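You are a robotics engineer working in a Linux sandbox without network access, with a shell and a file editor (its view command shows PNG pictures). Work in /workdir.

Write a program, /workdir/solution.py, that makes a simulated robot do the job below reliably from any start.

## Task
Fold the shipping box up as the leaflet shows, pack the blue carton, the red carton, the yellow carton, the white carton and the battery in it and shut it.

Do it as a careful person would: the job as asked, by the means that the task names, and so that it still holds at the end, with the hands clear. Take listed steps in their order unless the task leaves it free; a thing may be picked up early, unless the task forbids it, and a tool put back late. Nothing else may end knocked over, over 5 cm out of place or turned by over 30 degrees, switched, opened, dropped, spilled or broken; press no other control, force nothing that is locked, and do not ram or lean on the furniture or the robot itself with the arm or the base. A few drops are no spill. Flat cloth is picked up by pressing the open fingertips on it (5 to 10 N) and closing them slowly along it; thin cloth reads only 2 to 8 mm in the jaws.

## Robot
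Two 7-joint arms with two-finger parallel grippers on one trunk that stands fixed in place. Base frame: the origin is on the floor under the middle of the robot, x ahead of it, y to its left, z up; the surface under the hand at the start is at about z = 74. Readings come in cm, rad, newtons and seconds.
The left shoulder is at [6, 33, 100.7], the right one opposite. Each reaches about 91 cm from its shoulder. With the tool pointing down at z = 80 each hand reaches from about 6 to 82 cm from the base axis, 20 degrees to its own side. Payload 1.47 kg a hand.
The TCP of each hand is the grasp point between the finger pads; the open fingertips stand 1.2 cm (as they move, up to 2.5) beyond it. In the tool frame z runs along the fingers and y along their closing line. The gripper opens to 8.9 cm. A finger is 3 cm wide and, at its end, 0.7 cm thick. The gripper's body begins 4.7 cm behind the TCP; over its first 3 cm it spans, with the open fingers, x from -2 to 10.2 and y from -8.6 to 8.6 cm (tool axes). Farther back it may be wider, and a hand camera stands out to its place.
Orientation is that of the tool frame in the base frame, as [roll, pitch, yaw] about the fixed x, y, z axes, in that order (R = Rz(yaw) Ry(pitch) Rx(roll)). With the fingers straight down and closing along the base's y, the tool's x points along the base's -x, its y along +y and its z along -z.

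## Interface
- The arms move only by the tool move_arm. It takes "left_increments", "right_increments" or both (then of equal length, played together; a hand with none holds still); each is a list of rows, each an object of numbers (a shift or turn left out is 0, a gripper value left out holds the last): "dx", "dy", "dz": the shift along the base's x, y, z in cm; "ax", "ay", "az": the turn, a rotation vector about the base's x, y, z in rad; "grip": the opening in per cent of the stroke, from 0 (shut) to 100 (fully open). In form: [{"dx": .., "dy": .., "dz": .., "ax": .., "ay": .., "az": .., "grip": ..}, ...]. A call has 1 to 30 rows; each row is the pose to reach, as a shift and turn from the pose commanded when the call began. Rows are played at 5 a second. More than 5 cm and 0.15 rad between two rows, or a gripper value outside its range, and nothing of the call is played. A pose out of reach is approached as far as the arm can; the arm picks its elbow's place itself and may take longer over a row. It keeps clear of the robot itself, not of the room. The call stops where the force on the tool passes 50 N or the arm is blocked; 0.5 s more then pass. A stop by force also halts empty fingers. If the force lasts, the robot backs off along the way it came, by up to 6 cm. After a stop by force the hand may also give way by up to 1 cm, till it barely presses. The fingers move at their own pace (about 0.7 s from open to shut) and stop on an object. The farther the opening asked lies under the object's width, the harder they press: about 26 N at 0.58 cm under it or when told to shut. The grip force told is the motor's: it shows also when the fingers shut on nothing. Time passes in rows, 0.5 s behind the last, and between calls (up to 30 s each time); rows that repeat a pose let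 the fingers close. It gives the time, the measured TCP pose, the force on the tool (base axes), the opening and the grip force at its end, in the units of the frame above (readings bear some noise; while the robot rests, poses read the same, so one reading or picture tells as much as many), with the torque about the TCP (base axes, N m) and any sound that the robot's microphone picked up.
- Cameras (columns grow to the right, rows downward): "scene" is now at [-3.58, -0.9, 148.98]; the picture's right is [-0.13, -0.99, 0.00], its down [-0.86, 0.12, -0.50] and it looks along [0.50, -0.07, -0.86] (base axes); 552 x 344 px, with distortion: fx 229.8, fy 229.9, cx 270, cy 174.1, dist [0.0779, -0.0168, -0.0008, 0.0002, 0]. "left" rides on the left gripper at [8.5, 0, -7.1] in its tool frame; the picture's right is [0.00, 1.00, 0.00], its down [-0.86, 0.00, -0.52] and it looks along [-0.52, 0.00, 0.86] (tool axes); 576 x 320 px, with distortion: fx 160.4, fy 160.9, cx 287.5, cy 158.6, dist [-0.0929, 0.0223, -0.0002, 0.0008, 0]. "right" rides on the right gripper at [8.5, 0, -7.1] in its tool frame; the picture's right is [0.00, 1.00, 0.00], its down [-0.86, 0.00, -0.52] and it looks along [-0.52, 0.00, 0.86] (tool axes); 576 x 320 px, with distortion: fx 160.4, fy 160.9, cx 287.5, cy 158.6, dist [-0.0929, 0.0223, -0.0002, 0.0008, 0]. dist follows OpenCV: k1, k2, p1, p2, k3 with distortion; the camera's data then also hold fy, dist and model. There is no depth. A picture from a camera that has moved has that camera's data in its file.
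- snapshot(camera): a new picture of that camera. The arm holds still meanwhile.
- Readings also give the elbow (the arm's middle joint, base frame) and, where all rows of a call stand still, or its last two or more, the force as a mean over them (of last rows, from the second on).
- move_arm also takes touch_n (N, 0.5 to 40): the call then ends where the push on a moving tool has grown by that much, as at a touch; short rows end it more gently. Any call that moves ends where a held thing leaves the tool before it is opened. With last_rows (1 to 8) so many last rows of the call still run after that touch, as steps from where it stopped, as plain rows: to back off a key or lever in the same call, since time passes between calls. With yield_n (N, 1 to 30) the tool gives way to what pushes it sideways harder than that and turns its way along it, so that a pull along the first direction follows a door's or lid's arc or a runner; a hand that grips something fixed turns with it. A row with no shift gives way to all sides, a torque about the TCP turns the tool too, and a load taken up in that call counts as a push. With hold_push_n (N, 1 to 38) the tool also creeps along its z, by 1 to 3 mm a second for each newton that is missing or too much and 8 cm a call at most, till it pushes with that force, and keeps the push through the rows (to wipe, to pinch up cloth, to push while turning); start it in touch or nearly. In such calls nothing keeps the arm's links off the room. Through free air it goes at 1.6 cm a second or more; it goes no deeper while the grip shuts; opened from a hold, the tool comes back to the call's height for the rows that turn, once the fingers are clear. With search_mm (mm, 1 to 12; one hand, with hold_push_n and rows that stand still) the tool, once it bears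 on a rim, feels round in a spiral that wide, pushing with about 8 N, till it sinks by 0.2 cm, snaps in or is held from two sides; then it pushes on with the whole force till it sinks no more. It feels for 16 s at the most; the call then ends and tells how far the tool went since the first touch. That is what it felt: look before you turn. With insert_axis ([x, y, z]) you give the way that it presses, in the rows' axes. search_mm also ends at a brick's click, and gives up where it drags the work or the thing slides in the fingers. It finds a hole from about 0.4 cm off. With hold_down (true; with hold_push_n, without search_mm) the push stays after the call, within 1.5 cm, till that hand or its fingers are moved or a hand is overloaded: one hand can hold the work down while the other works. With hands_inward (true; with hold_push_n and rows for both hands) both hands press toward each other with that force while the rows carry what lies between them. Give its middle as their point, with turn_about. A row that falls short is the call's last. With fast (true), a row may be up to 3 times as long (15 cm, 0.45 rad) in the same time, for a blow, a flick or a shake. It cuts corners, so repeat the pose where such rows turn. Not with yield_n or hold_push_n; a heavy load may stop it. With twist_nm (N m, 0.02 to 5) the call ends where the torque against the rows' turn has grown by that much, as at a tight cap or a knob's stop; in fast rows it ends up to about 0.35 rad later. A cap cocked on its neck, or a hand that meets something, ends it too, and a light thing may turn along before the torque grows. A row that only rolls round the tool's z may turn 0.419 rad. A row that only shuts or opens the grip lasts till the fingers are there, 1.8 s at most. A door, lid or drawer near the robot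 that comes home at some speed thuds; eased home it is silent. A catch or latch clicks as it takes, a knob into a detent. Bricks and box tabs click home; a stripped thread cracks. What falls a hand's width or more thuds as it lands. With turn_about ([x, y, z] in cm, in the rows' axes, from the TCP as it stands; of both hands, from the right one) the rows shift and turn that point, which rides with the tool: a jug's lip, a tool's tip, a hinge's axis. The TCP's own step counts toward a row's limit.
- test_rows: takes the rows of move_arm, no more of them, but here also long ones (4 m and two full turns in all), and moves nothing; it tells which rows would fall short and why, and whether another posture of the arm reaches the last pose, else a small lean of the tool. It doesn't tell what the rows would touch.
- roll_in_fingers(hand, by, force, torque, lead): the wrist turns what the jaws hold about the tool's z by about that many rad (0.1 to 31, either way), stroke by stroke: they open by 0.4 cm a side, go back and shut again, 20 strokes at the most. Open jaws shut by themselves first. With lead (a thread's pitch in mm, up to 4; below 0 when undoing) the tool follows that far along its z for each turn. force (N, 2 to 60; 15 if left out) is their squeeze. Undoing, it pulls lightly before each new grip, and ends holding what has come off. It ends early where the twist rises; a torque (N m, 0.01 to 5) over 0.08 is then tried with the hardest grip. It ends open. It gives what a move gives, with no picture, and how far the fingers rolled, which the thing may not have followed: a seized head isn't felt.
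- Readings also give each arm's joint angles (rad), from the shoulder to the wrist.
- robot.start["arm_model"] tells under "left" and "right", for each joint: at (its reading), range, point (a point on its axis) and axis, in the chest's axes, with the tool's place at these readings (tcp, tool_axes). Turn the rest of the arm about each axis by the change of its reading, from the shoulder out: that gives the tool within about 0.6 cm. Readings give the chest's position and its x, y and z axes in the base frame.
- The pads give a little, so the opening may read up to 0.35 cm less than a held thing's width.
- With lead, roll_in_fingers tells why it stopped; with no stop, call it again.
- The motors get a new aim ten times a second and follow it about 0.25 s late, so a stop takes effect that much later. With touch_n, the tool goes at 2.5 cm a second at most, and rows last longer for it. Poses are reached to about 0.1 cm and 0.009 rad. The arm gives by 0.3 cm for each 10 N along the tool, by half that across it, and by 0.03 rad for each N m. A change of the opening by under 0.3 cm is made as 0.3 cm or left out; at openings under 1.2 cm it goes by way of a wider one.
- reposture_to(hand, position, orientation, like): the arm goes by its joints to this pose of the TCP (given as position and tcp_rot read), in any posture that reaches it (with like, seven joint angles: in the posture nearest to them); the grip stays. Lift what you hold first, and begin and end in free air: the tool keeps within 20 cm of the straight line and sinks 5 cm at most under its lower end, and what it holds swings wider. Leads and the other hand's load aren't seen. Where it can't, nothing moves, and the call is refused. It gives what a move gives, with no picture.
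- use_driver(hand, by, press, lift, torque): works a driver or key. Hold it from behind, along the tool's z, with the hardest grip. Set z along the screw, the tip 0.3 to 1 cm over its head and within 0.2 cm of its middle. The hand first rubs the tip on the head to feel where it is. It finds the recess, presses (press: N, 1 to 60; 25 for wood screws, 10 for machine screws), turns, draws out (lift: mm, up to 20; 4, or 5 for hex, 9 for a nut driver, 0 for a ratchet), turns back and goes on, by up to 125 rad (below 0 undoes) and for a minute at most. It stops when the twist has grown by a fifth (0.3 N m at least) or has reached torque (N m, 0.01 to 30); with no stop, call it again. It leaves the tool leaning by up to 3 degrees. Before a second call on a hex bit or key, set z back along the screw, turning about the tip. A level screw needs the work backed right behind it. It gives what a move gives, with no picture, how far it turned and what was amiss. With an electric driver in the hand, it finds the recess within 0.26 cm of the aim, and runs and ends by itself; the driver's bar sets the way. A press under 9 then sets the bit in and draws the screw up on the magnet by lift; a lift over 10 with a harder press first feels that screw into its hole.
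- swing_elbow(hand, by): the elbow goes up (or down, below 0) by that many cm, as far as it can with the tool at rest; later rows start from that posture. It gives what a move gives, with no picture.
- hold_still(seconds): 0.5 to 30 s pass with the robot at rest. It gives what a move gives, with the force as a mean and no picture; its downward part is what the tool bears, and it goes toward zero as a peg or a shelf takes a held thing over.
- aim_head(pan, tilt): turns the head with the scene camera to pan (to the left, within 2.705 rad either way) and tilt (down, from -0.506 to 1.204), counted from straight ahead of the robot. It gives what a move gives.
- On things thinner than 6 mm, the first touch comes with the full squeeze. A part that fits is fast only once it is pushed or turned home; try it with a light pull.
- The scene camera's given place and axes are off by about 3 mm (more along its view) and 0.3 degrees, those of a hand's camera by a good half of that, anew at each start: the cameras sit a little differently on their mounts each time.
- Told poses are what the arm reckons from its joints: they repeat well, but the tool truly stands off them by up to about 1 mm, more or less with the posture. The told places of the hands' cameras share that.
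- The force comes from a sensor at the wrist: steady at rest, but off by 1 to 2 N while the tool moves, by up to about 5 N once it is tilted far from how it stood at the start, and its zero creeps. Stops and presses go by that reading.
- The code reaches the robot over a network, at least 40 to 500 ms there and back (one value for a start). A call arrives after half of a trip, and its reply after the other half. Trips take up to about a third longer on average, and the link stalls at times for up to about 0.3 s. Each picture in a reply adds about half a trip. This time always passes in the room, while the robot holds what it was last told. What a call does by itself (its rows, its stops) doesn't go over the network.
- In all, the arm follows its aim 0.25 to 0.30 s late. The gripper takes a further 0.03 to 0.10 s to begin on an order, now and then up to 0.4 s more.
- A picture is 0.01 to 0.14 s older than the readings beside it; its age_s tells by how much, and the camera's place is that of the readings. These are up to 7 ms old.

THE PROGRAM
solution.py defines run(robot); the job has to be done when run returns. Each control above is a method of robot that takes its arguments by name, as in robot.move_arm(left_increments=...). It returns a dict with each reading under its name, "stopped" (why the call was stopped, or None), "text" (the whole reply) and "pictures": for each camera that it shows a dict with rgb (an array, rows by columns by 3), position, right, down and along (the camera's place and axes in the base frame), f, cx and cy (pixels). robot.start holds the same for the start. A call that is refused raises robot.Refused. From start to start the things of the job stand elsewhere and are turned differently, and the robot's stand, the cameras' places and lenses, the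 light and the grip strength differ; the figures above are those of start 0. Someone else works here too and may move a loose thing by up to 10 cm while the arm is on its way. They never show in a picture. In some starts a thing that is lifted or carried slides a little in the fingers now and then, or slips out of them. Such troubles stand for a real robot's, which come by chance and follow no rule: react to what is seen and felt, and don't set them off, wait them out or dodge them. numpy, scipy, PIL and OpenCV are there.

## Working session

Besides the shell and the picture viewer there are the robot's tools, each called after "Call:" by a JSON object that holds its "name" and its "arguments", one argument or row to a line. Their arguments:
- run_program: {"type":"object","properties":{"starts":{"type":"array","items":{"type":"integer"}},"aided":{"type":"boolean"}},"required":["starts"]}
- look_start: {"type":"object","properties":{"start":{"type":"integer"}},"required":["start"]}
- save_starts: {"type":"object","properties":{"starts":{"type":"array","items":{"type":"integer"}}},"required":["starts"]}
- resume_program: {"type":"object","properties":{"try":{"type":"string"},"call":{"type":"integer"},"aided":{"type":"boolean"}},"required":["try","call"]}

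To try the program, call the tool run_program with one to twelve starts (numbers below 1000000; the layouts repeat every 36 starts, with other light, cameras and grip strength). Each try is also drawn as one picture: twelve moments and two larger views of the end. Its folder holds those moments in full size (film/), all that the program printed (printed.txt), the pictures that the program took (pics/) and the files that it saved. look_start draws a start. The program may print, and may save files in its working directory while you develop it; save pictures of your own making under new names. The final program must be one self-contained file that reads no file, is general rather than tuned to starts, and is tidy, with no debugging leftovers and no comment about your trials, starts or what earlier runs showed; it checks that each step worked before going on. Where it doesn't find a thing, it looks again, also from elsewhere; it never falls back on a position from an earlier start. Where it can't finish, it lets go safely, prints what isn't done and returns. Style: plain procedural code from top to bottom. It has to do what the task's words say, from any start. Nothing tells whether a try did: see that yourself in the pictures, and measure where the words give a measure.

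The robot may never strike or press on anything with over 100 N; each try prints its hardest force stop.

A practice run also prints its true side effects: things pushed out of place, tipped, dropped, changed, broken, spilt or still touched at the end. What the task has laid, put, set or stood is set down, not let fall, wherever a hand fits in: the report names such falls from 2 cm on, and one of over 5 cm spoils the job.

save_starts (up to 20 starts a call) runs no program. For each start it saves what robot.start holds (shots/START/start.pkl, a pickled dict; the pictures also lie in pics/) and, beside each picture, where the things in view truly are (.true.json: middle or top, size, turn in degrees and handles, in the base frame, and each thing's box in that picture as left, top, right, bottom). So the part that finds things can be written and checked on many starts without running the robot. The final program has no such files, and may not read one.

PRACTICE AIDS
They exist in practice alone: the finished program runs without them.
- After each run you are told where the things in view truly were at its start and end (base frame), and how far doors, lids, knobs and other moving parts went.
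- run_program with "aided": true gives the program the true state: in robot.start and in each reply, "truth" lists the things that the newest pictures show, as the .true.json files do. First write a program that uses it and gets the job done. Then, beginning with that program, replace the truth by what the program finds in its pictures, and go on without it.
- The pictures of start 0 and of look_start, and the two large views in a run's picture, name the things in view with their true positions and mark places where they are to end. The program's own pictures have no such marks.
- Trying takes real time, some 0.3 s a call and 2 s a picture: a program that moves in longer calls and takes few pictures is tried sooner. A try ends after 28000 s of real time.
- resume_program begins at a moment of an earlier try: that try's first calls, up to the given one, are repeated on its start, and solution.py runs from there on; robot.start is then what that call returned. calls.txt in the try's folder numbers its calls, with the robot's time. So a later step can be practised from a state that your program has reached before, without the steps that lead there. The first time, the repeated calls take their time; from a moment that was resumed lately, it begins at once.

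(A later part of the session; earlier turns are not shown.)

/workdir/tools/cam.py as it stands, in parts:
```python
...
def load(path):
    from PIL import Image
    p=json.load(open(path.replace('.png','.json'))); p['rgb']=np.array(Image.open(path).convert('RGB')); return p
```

View /workdir/view/a.png

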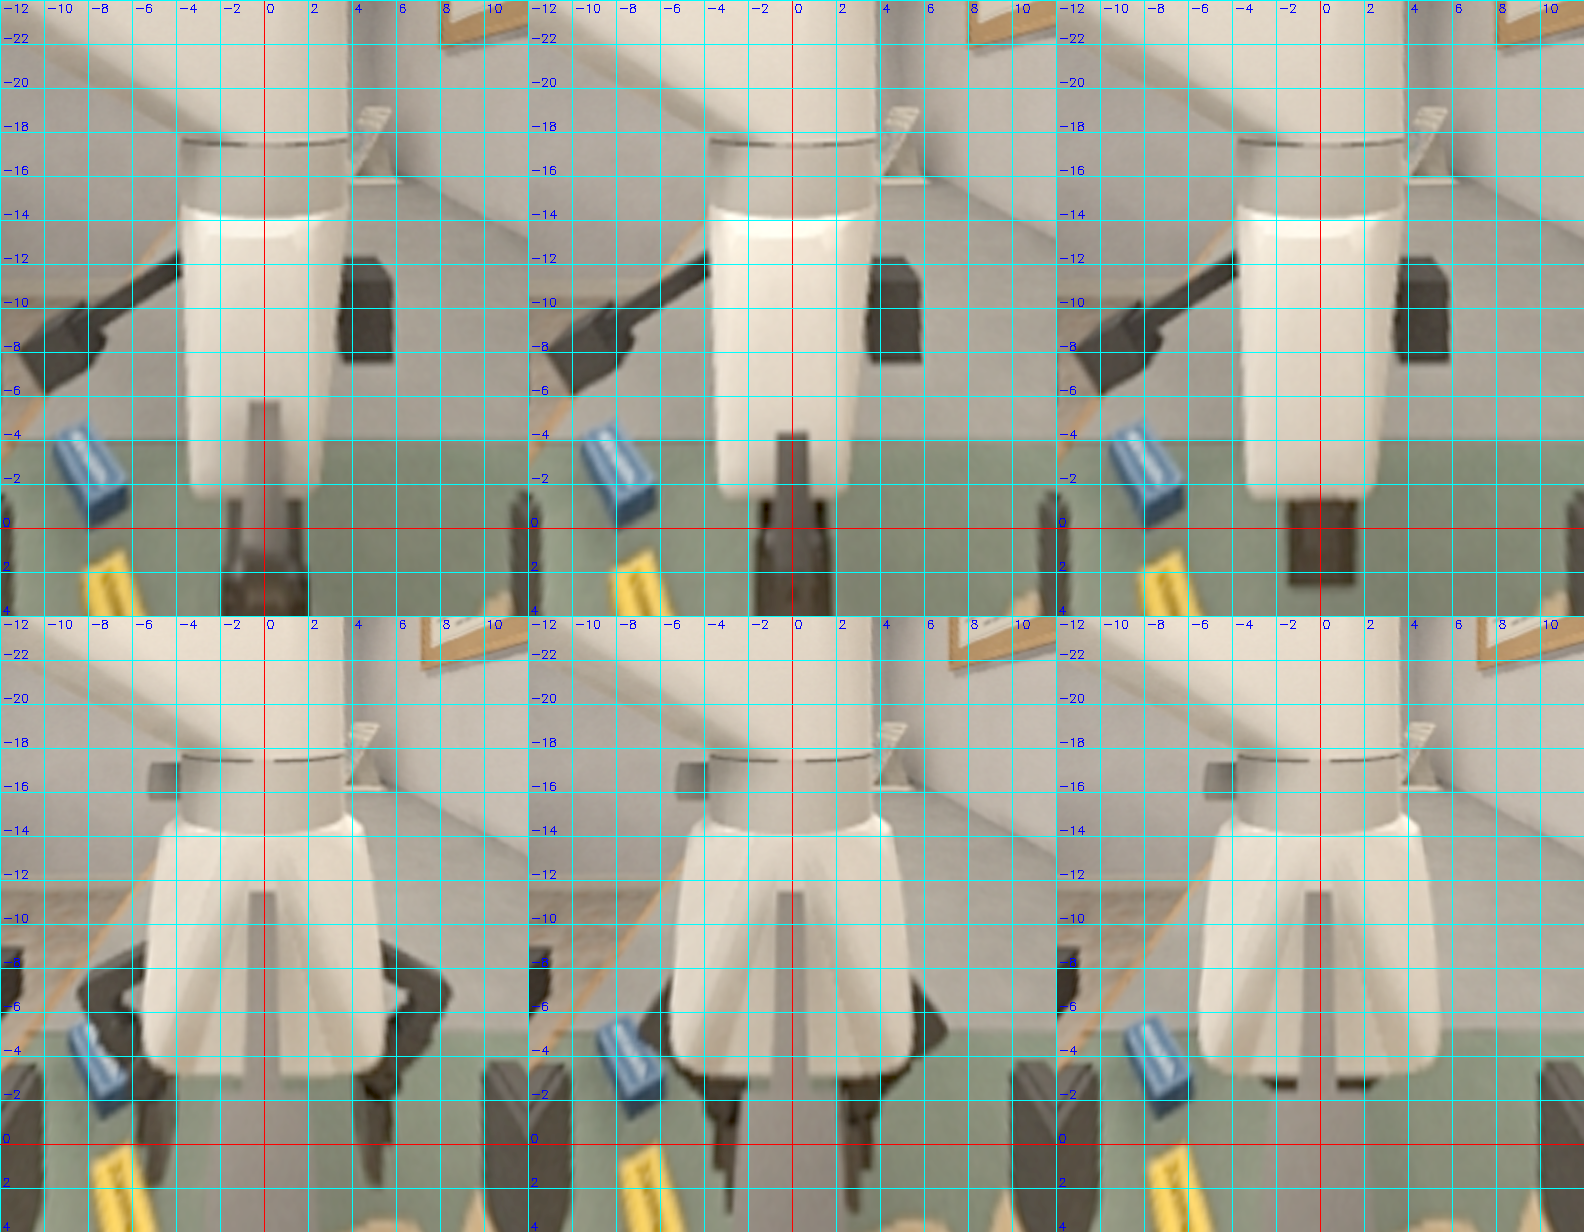

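```bash
cd /workdir; ls; ls tools; cat lib1.py; cat tools/kin.py; cat tools/cam.py; cat tools/p.sh; cat tools/mont.py
```

```text
lib0.py
lib1.py
pics
runs
shots
solution.py
start0
tools
view
cam.py
kin.py
leaf.py
mont.py
p.sh
parts.py
sil.py
summ.py
import numpy as np, cv2
from scipy.spatial.transform import Rotation as Rot
DOWN=np.array([[-1.,0,0],[0,1,0],[0,0,-1]])
def rx(a): return Rot.from_rotvec([np.radians(a),0,0]).as_matrix()
def ry(a): return Rot.from_rotvec([0,np.radians(a),0]).as_matrix()
def rz(a): return Rot.from_rotvec([0,0,np.radians(a)]).as_matrix()
def sind(a): return np.sin(np.radians(a))
def cosd(a): return np.cos(np.radians(a))
S={'cmd':{},'grip':{}}
np.set_printoptions(precision=2,suppress=True,linewidth=200)
HANDS=('left','right')
def begin(robot):
    S['robot']=robot; S['r']=robot.start
    for h in HANDS:
        S['cmd'][h]=pose(h); S['grip'][h]=min(100,max(0,S['r'][h+'_finger_gap']/8.88*100))
def setbox(c,yaw): S['c']=np.array([c[0],c[1],74.]); S['B']=rz(yaw)
def pose(h):
    r=S['r']; return np.array(r[h+'_position'],float),Rot.from_euler('xyz',r[h+'_tcp_rot']).as_matrix()
def reach(g): return np.interp(g,[0,10,25,50,75,100],[2.45,2.51,2.53,2.37,1.96,1.23])
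def tip(p,R,g=0,off=(0,0,0)):
    """box-frame pose of a fingertip point -> base TCP pose"""
    Rw=S['B']@R@DOWN
    return S['c']+S['B']@np.array(p,float)-Rw@(np.array(off,float)+[0,0,reach(g)]),Rw,g
def where(h,off=(0,0,0)):
    p,R=pose(h); g=S['r'][h+'_finger_gap']/8.88*100
    return S['B'].T@(p+R@(np.array(off,float)+[0,0,reach(g)])-S['c'])
def force(h): return S['B'].T@np.array(S['r'][h+'_force'])
def move(left=None,right=None,step=4.0,astep=0.14,**kw):
    paths={h:(w if isinstance(w,list) else [w]) for h,w in (('left',left),('right',right)) if w is not None}
    m=max(len(w) for w in paths.values())
    last={h:S['cmd'][h]+(S['grip'][h],) for h in paths}
    seq={h:[] for h in paths}
    for i in range(m):
        n=1;seg={}
        for h,w in paths.items():
            p,R,g=w[min(i,len(w)-1)]; p0,R0,g0=last[h]
            d=np.array(p,float)-p0; r=Rot.from_matrix(R@R0.T).as_rotvec()
            n=int(max(n,np.ceil(np.linalg.norm(d)/step),np.ceil(np.linalg.norm(r)/astep)))
            seg[h]=(p0,R0,g0,d,r,g); last[h]=(np.array(p,float),R,g)
        for h,(p0,R0,g0,d,r,g) in seg.items():
            seq[h]+=[(p0+d*k/n,Rot.from_rotvec(r*k/n).as_matrix()@R0,g0+(g-g0)*k/n) for k in range(1,n+1)]
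    N=len(next(iter(seq.values())));i=0
    while i<N:
        j=i;args={h+'_increments':[] for h in seq}
        while j<N and j-i<30:
            rv={h:Rot.from_matrix(seq[h][j][1]@S['cmd'][h][1].T).as_rotvec() for h in seq}
            if max(np.linalg.norm(v) for v in rv.values())>2.8: break
            for h in seq:
                row=dict(zip(['dx','dy','dz','ax','ay','az'],map(float,np.r_[seq[h][j][0]-S['cmd'][h][0],rv[h]])))
                row['grip']=float(np.clip(seq[h][j][2],0,100)); args[h+'_increments'].append(row)
            j+=1
        r=S['r']=S['robot'].move_arm(**args,**kw); S['n']=S.get('n',0)+1
        for h in seq:
            S['grip'][h]=seq[h][j-1][2]
            p,R=pose(h)
            if r['stopped'] or 'hold_push_n' in kw or np.linalg.norm(p-seq[h][j-1][0])>0.6+0.1*np.linalg.norm(r[h+"_force"]):
                if not r['stopped'] and 'hold_push_n' not in kw: print('   short',h,p-seq[h][j-1][0],r['text'].split('\n')[-1][:200])
                f=np.array(r[h+'_force']); S['cmd'][h]=(p-0.015*f-0.015*R[:,2]*(R[:,2]@f),R)
            else: S['cmd'][h]=seq[h][j-1][:2]
        for l in r['text'].split('\n'):
            if 'sound' in l or 'heard' in l or 'click' in l: print('   SOUND',l)
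        if r['stopped']:
            if 'as much as was asked' not in r['stopped']: print('   STOP',r['stopped'][:200])
            return r
        i=j
    return r
ANG={}
def look(cam='scene',tag=''):
    r=S['robot'].snapshot(camera=cam); out=[]
    T=r.get('truth',[])
    if isinstance(T,dict): T=T.get('things',T)
    for t in T:
        if 'now' in t: ANG[t['name'][13:]]=t['now']; out.append('%s=%.0f'%(''.join(w[0] for w in t['name'][13:].split()) if 'flap' not in t['name'] else 'flap',t['now']))
        if t['name']=='shipping box':
            S['true']=(t['centre'],t['yaw']+90); out.insert(0,'box%s %.0f tilt %s'%(t['centre'],t['yaw']+90,t['tilt']))
    print('  [%s] %s:'%(cam,tag),' '.join(out)); return r
def rep(h,tag=''): print('  ',tag,h,'tip',where(h),'F',force(h),'gap',S['r'][h+'_finger_gap'],'t',S['r']['t'])
def touch(h,xy,R,g,off=(0,0,0),z0=0.6,f=1.5):
    move(**{h:tip((*xy,z0),R,g,off)})
    move(**{h:tip((*xy,-0.6),R,g,off)},step=0.1,touch_n=2)
    for k in range(4):
        p,Rr=S['cmd'][h]; r=move(**{h:[(p-[0,0,0.08],Rr,g)]*2})
        if r[h+'_force'][2]>f: break
    print('  touch',h,where(h,off),force(h))
    return where(h,off)[2]
import numpy as np, pickle
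from scipy.spatial.transform import Rotation as Rot
def rodr(a,t):
    K=np.array([[0,-a[2],a[1]],[a[2],0,-a[0]],[-a[1],a[0],0]]); return np.eye(3)+np.sin(t)*K+(1-np.cos(t))*K@K
class Arm:
    def __init__(s,m):
        s.q0=np.array(m['at']); s.lo,s.hi=np.array(m['range']).T; s.P=np.array(m['point'])+[0,0,100.7]
        s.A=np.array(m['axis']); s.A/=np.linalg.norm(s.A,axis=1)[:,None]
        s.t=np.array(m['tcp'])+[0,0,100.7]; s.R=Rot.from_matrix(np.array(m['tool_axes']).T).as_matrix()
    def fk(s,q):
        R=np.eye(3);t=np.zeros(3);P=[];A=[]
        for i in range(7):
            P.append(R@s.P[i]+t);A.append(R@s.A[i])
            Ri=rodr(s.A[i],q[i]-s.q0[i]); t=t+R@(s.P[i]-Ri@s.P[i]); R=R@Ri
        return R@s.t+t,R@s.R,np.array(P),np.array(A)
    def ik(s,p,R,q,it=60,mid=0.0):
        q=np.array(q,float)
        for k in range(it):
            t,Rr,P,A=s.fk(q); e=np.r_[(p-t)/30,Rot.from_matrix(R@Rr.T).as_rotvec()]
            if np.abs(e).max()<1e-3: break
            J=np.r_[np.cross(A,t-P).T/30,A.T]
            free=np.ones(7)
            for _ in range(3):
                Jf=J*free; dq=Jf.T@np.linalg.solve(Jf@Jf.T+1e-3*np.eye(6),e)
                bad=((q<=s.lo+1e-6)&(dq<0))|((q>=s.hi-1e-6)&(dq>0))
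                if not bad.any(): break
                free[bad]=0
            q=np.clip(q+dq*min(1,0.3/max(1e-9,np.abs(dq).max())),s.lo,s.hi)
        return q,np.linalg.norm(e[:3])*30,np.linalg.norm(e[3:])
_d=pickle.load(open('/workdir/shots/0/start.pkl','rb'))
ARM={h:Arm(_d['arm_model'][h]) for h in ('left','right')}
if __name__=='__main__':
    np.set_printoptions(precision=2,suppress=True,linewidth=200)
    print(ARM['right'].fk([1.536,0.091,-1.129,2.166,0.101,0.941,-1.222])[:3])
    for s in range(36):
        d=pickle.load(open(f'/workdir/shots/{s}/start.pkl','rb'))
        print(s,*[(np.array(d[h+'_position']).round().astype(int).tolist(),np.array(d[h+'_tcp_rot']).round(1).tolist(),np.array(d[h+'_joint angles']).round(1).tolist()) for h in ARM])
import numpy as np, cv2, json, pickle
def K(p): return np.array([[p['f'],0,p['cx']],[0,p.get('fy',p['f']),p['cy']],[0,0,1.]])
def axes(p): return np.array([p['right'],p['down'],p['along']],float)
def ray(p,uv):
    n=cv2.undistortPoints(np.array(uv,float).reshape(-1,1,2),K(p),np.array(p['dist'],float)).reshape(-1,2)
    return np.c_[n,np.ones(len(n))]@axes(p)
def onplane(p,uv,z):
    d=ray(p,uv); o=np.array(p['position'],float)
    return o+d*((z-o[2])/d[:,2])[:,None]
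def project(p,X):
    Xc=(np.array(X,float).reshape(-1,3)-np.array(p['position']))@axes(p).T
    x=Xc[:,0]/Xc[:,2];y=Xc[:,1]/Xc[:,2];r=x*x+y*y
    k1,k2,p1,p2,k3=p['dist']
    g=1+k1*r+k2*r*r+k3*r**3
    return np.c_[p['f']*(x*g+2*p1*x*y+p2*(r+2*x*x))+p['cx'],p.get('fy',p['f'])*(y*g+p1*(r+2*y*y)+2*p2*x*y)+p['cy']]
def load(path):
    from PIL import Image
    p=json.load(open(path.replace('.png','.json'))); p['rgb']=np.array(Image.open(path).convert('RGB')); return p
#!/bin/bash
d=$(ls -d /workdir/runs/*/ | tail -1); cut -c1-${1:-120} $d/printed.txt
import sys
from PIL import Image
# mont.py out cols scale [r] files
out,cols,sc=sys.argv[1],int(sys.argv[2]),float(sys.argv[3]); fs=sys.argv[4:]
rot=fs[0]=='r'
if rot: fs=fs[1:]
ims=[Image.open(f).convert('RGB') for f in fs]
ims=[m.rotate(180) if rot and 'scene' not in f else m for m,f in zip(ims,fs)]
ims=[m.resize((int(m.width*sc),int(m.height*sc)),Image.LANCZOS) for m in ims]
W=max(m.width for m in ims);H=max(m.height for m in ims)
o=Image.new('RGB',(W*cols,H*((len(ims)+cols-1)//cols)))
from PIL import ImageDraw
for i,m in enumerate(ims):
    ImageDraw.Draw(m).text((3,3),fs[i].split('/')[-1],fill=(255,255,0))
    o.paste(m,((i%cols)*W,(i//cols)*H))
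o.save(out)
```

View /workdir/start0/pics/000_scene.png

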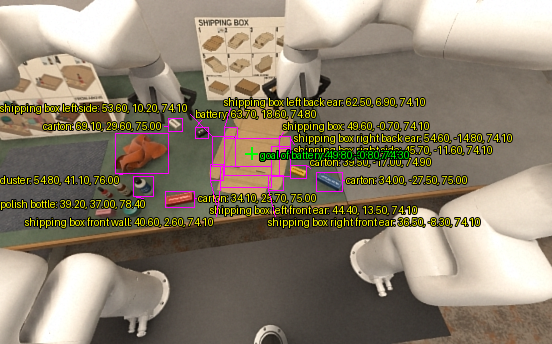

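```bash
cd /workdir; tail -n +82 solution.py; ls runs; ls view; cat runs/012_start0/calls.txt | cut -c1-150; cat shots/0/*.true.json | head -c 5000; ls shots/0
```

```text
        p,Rr=S['cmd'][h]; r=move(**{h:[(p-[0,0,0.08],Rr,g)]*2})
        if r[h+'_force'][2]>f: break
    print('  touch',h,where(h,off),force(h))
    return where(h,off)[2]
def run(robot):
    begin(robot); setbox((50,0),0)
    import json
    move(right=(np.array([48,-12,96.]),DOWN,100),left=(np.array([48,30,104.]),rz(90)@DOWN,100))
    move(left=(np.array([48,14,96.]),rx(-90)@rz(90)@DOWN,100)); print(S['r']['text'])
    for yaw in (0,-90):
        move(right=(np.array([48,-12,90.]),rz(yaw)@DOWN,100))
        move(left=(np.array([48,(2 if yaw==0 else 0),96.]),rx(-90)@rz(90)@DOWN,100))
        for g in (100,50,0):
            move(right=(np.array([48,-12,85.]),rz(yaw)@DOWN,g))
            r=S['r']=robot.hold_still(seconds=1); robot.snapshot(camera='left'); print(json.dumps([r['right_position'],r['right_tcp_rot']]))
        move(left=(np.array([48,14,96.]),rx(-90)@rz(90)@DOWN,100))
002_start1
004_start0
005_start0
006_start0
007_start0
008_start0
009_start0
010_start0
011_start0
012_start0
013_start0
014_start0
015_start0
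016_start0
017_start0
a.png
b.png
c.png
1 2.2 s move_arm
2 3.4 s move_arm
3 5.5 s move_arm
4 6.7 s move_arm
5 7.8 s move_arm
6 10.2 s move_arm
7 11.1 s move_arm
8 12.1 s move_arm
9 13.1 s move_arm
10 14.0 s move_arm
11 15.0 s move_arm
12 15.9 s move_arm
13 16.9 s move_arm
14 17.9 s move_arm
15 19.2 s move_arm
16 19.5 s snapshot
17 20.9 s move_arm
18 21.2 s snapshot
19 22.6 s move_arm
20 22.9 s snapshot
21 24.3 s move_arm
22 24.5 s snapshot
23 25.8 s move_arm
24 26.0 s snapshot
25 27.3 s move_arm
26 27.5 s snapshot
27 29.2 s move_arm
28 29.4 s snapshot
29 31.0 s move_arm
30 31.2 s snapshot
31 32.9 s move_arm
32 33.1 s snapshot
33 36.0 s move_arm
34 36.2 s snapshot
35 37.5 s move_arm
36 38.5 s move_arm
37 41.2 s move_arm
38 41.5 s snapshot
39 44.3 s move_arm
40 44.5 s snapshot
41 47.4 s move_arm
42 47.6 s snapshot
43 50.5 s move_arm
44 50.7 s snapshot
45 53.6 s move_arm
46 53.8 s snapshot
47 56.6 s move_arm
48 56.9 s snapshot
49 59.7 s move_arm
50 60.0 s snapshot
51 62.8 s move_arm
52 63.0 s snapshot
53 65.9 s move_arm
54 66.1 s snapshot
55 69.0 s move_arm
56 69.2 s snapshot
57 72.1 s move_arm
58 72.3 s snapshot
59 75.1 s move_arm
60 75.3 s snapshot
61 96.2 s hold_still
62 96.4 s snapshot
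pics
start.pklcat: 'shots/0/*.true.json': No such file or directory
```

```bash
cd /workdir; ls shots/0/pics; python3 -c "
import json
for t in json.load(open('shots/0/pics/000_scene.true.json')) if isinstance(json.load(open('shots/0/pics/000_scene.true.json')),list) else json.load(open('shots/0/pics/000_scene.true.json')).items(): print(str(t)[:3000])
"; cat tools/leaf.py; ls runs/012_start0 runs/012_start0/pics; cat runs/012_start0/solution.py 2>/dev/null | tail -50
```

```text
000_left.json
000_left.png
000_left.true.json
000_right.json
000_right.png
000_right.true.json
000_scene.json
000_scene.png
000_scene.true.json
('time_s', 0.0)
('things', [{'name': 'shipping box', 'centre': [49.6, -0.7, 74.1], 'size': [18.3, 14.3, 0.3], 'yaw': -110.0, 'tilt': 0, 'foot_top_z': [74.0, 74.3], 'box': [224, 138, 279, 175]}, {'name': 'carton', 'centre': [34.0, -27.5, 75.0], 'size': [8.8, 3.0, 2.1], 'yaw': 50.0, 'tilt': 0, 'foot_top_z': [74.0, 76.1], 'box': [316, 172, 342, 191]}, {'name': 'shipping box inside', 'top': [49.8, -0.8, 74.3], 'size': [15.6, 10.6], 'yaw': -110.0}, {'name': 'carton', 'centre': [34.1, 25.7, 75.0], 'size': [8.8, 3.0, 2.1], 'yaw': 94.0, 'tilt': 0, 'foot_top_z': [74.0, 76.1], 'box': [165, 191, 194, 207]}, {'name': 'carton', 'centre': [39.5, -17.0, 74.9], 'size': [5.8, 2.4, 1.8], 'yaw': -122.0, 'tilt': 0, 'foot_top_z': [74.0, 75.8], 'box': [290, 165, 306, 178]}, {'name': 'carton', 'centre': [69.1, 29.6, 75.0], 'size': [5.2, 2.7, 2.0], 'yaw': 41.0, 'tilt': 0, 'foot_top_z': [74.0, 76.0], 'box': [168, 118, 182, 131]}, {'name': 'battery', 'centre': [63.7, 18.6, 74.8], 'size': [4.8, 2.6, 1.7], 'yaw': -58.0, 'tilt': 0, 'foot_top_z': [74.0, 75.7], 'box': [195, 127, 208, 138]}, {'name': 'shipping box left front ear', 'centre': [44.4, 13.5, 74.1], 'handles': [[41.9, 13.3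, 74.1]], 'moves': 'turns', 'axis': [0.34, 0.94, 0.0], 'pivot': [47.2, 12.5, 74.1], 'now': -0.0, 'shut_open': [90.0, 0.0], 'box': [210, 164, 223, 180]}, {'name': 'shipping box left side', 'centre': [53.6, 10.2, 74.1], 'moves': 'turns', 'axis': [0.94, -0.34, 0.0], 'pivot': [52.7, 7.9, 74.1], 'now': 0.0, 'shut_open': [90.0, 0.0], 'box': [212, 136, 235, 166]}, {'name': 'polish bottle', 'centre': [39.2, 37.0, 78.4], 'size': [3.2, 3.2, 8.8], 'yaw': -90.0, 'tilt': 0, 'foot_top_z': [74.0, 82.8], 'box': [133, 176, 153, 196]}, {'name': 'shipping box right side', 'centre': [45.7, -11.6, 74.1], 'moves': 'turns', 'axis': [-0.94, 0.34, 0.0], 'pivot': [46.5, -9.3, 74.1], 'now': 0.0, 'shut_open': [90.0, 0.0], 'box': [271, 146, 290, 176]}, {'name': 'shipping box right front ear', 'centre': [36.5, -8.3, 74.1], 'handles': [[34.5, -7.1, 74.1]], 'moves': 'turns', 'axis': [0.34, 0.94, 0.0], 'pivot': [39.3, -9.3, 74.1], 'now': -0.0, 'shut_open': [90.0, 0.0], 'box': [268, 175, 283, 190]}, {'name': 'shipping box right back ear', 'centre': [54.6, -14.8, 74.1], 'handles': [[56.7, -15.1, 74.1]], 'moves': 'turns', 'axis': [-0.34, -0.94, 0.0], 'pivot': [52.1, -14.0, 74.1], 'now': 0.0, 'shut_open': [90.0, 0.0], 'box': [279, 136, 290, 148]}, {'name': 'shipping box left back ear', 'centre': [62.5, 6.9, 74.1], 'handles': [[64.1, 5.3, 74.1]], 'moves': 'turns', 'axis': [-0.34, -0.94, 0.0], 'pivot': [60.0, 7.9, 74.1], 'now': 0.0, 'shut_open': [90.0, 0.0], 'box': [224, 127, 237, 138]}, {'name': 'duster', 'centre': [54.8, 41.1, 76.0], 'corners': [[48.1, 47.0, 74.2], [56.3, 31.8, 75.3], [64.6, 42.1, 75.7], [60.0, 49.0, 74.1]], 'top_z': 79.7, 'own_corners': [[48.4, 48.3, 76.8], [53.5, 40.3, 74.1], [51.8, 35.9, 75.9], [60.0, 49.0, 74.1]], 'lies_open': 0.26, 'box': [115, 133, 168, 173]}, {'name': 'shipping box front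 wall', 'centre': [40.6, 2.6, 74.1], 'mov
import sys,glob; sys.path.insert(0,'tools')
from cam import *
from PIL import Image
fs=sorted(glob.glob('runs/005_start0/pics/*right.png'))[1:]
TL=np.array([97.9,14.4,100.8]);TR=np.array([92.8,-27.1,100.6]);BL=np.array([83.0,16.2,74.6])
W,H=1890,1340
u,v=np.meshgrid(np.linspace(0,1,W),np.linspace(0,1,H))
P=TL+u[...,None]*(TR-TL)+v[...,None]*(BL-TL)
out=np.zeros((H,W,3),np.uint8)
for i,f in enumerate(fs[:12]):
    p=load(f); uv=project(p,P.reshape(-1,3)).reshape(H,W,2).astype(np.float32)
    im=cv2.remap(p['rgb'],uv[...,0],uv[...,1],cv2.INTER_CUBIC)
    r,c=divmod(i,4)
    vs=[0,0.39,0.69,1.01];us=[0,0.26,0.5,0.74,1.01]
    m=(v>=vs[r])&(v<vs[r+1])&(u>=us[c])&(u<us[c+1])
    out[m]=im[m]
Image.fromarray(out).save('view/a.png')
# blank
c=np.array([49.65,-0.7,74.3]);a=np.radians(-20);B=np.array([[np.cos(a),-np.sin(a),0],[np.sin(a),np.cos(a),0],[0,0,1]])
sc=30
U,V=np.meshgrid(np.arange(31*sc,-20*sc,-1)/sc,np.arange(16*sc,-16*sc,-1)/sc,indexing='ij')
P=c+np.stack([U,V,0*U],-1)@B.T
out=np.zeros(U.shape+(3,),np.uint8)
cs=[(u,v) for u in (22,14,6,-4,-14) for v in (-9,9)]
D=np.array([np.hypot(U-u-2,V-v) for u,v in cs]); best=D.argmin(0)
for i,f in enumerate(fs[12:22]):
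    p=load(f); uv=project(p,P.reshape(-1,3)).reshape(U.shape+(2,)).astype(np.float32)
    im=cv2.remap(p['rgb'],uv[...,0],uv[...,1],cv2.INTER_CUBIC); out[best==i]=im[best==i]
for k in range(-20,31):
    cv2.line(out,(0,(31-k)*sc),(8 if k%5 else 30,(31-k)*sc),(255,255,255),1)
    if k%5==0: cv2.putText(out,str(k),(30,(31-k)*sc),0,0.5,(255,255,255))
for k in range(-15,16):
    cv2.line(out,((16-k)*sc,0),((16-k)*sc,8 if k%5 else 30),(255,255,255),1)
Image.fromarray(out).save('view/b.png')
runs/012_start0:
calls.txt
film
film.png
pics
printed.txt
solution.py

runs/012_start0/pics:
000_left.json
000_left.png
000_right.json
000_right.png
000_scene.json
000_scene.png
019_right.json
019_right.png
021_right.json
021_right.png
024_right.json
024_right.png
026_right.json
026_right.png
028_right.json
028_right.png
030_right.json
030_right.png
033_right.json
033_right.png
035_right.json
035_right.png
037_right.json
037_right.png
040_right.json
040_right.png
045_right.json
045_right.png
047_right.json
047_right.png
050_right.json
050_right.png
052_right.json
052_right.png
055_right.json
055_right.png
057_right.json
057_right.png
060_right.json
060_right.png
062_right.json
062_right.png
065_right.json
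065_right.png
067_right.json
067_right.png
070_right.json
070_right.png
072_right.json
072_right.png
075_right.json
075_right.png
        for l in r['text'].split('\n'):
            if 'sound' in l or 'heard' in l or 'click' in l: print('   SOUND',l)
        if r['stopped']:
            if 'as much as was asked' not in r['stopped']: print('   STOP',r['stopped'][:200])
            return r
        i=j
    return r
ANG={}
def look(cam='scene',tag=''):
    r=S['robot'].snapshot(camera=cam); out=[]
    T=r.get('truth',[])
    if isinstance(T,dict): T=T.get('things',T)
    for t in T:
        if 'now' in t: ANG[t['name'][13:]]=t['now']; out.append('%s=%.0f'%(''.join(w[0] for w in t['name'][13:].split()) if 'flap' not in t['name'] else 'flap',t['now']))
        if t['name']=='shipping box':
            S['true']=(t['centre'],t['yaw']+90); out.insert(0,'box%s %.0f tilt %s'%(t['centre'],t['yaw']+90,t['tilt']))
    print('  [%s] %s:'%(cam,tag),' '.join(out)); return r
def rep(h,tag=''): print('  ',tag,h,'tip',where(h),'F',force(h),'gap',S['r'][h+'_finger_gap'],'t',S['r']['t'])
def touch(h,xy,R,g,off=(0,0,0),z0=0.6,f=1.5):
    move(**{h:tip((*xy,z0),R,g,off)})
    move(**{h:tip((*xy,-0.6),R,g,off)},step=0.1,touch_n=2)
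    for k in range(4):
        p,Rr=S['cmd'][h]; r=move(**{h:[(p-[0,0,0.08],Rr,g)]*2})
        if r[h+'_force'][2]>f: break
    print('  touch',h,where(h,off),force(h))
    return where(h,off)[2]
def run(robot):
    begin(robot); setbox((49.65,-0.7),-20)
    RL=rx(-40); RR=rx(9); g=70; off=(0,-g*0.0444,0)
    move(left=tip((0,1,6),RL),right=tip((0,-15,6),RR,g,off))
    z=touch('right',(0,-14.6),RR,g,off)-0.06
    move(left=tip((0,1,1),RL));move(left=tip((0,1,-0.55),RL),step=0.2); rep('left')
    move(right=tip((0,-14.6,z),RR,g,off)); rep('right')
    for v in (-14.1,-13.8,-13.6,-13.4,-13.3,-13.2,-13.1,-13.0):
        move(right=tip((0,v,z),RR,g,off)); print(v,where('right',off),force('right'),force('left'))
        if force('right')[1]<-9.5: break
    r=-9.15-v
    for a in (5,10,15,20,25,30,40,50,60):
        move(right=tip((0,-9.15-r*cosd(a),0.05+r*sind(a)),rx(9+a/3),g,off),step=0.2); print(a,where('right',off),force('right'),force('left'))
        look('right')
    move(right=tip((0,-16,z+r*sind(a)),rx(30),g,off),step=0.5);look('right','released')
    if ANG['right side']<5: return
    RR=rx(35)
    move(right=tip((0,-17,4),RR,0))
    move(right=tip((0,-16,0.8),RR,0))
    for amax in (75,90,105,120,140,160):
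        def at(a): return tip((0,-9.15-3.8*cosd(a)-0.5*sind(a),max(0.6,0.15+3.8*sind(a)-0.5*cosd(a))),rx(35),0)
        move(right=[at(a) for a in np.linspace(20,amax,10)]); rep('right',amax); look('right','held'); 
        move(right=[at(a) for a in np.linspace(amax,20,10)]); look('right','released')
    robot.hold_still(seconds=20); look('right','later')
```

```bash
cd /workdir; python3 tools/leaf.py; ls -la view
```

```text
total 4692
drwxr-xr-x 2 agent agent    4096 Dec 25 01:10 .
drwxr-xr-x 8 agent agent    4096 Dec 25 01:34 ..
-rw-r--r-- 1 agent agent 1501981 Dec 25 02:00 a.png
-rw-r--r-- 1 agent agent  935328 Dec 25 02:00 b.png
-rw-r--r-- 1 agent agent 2354421 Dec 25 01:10 c.png
```

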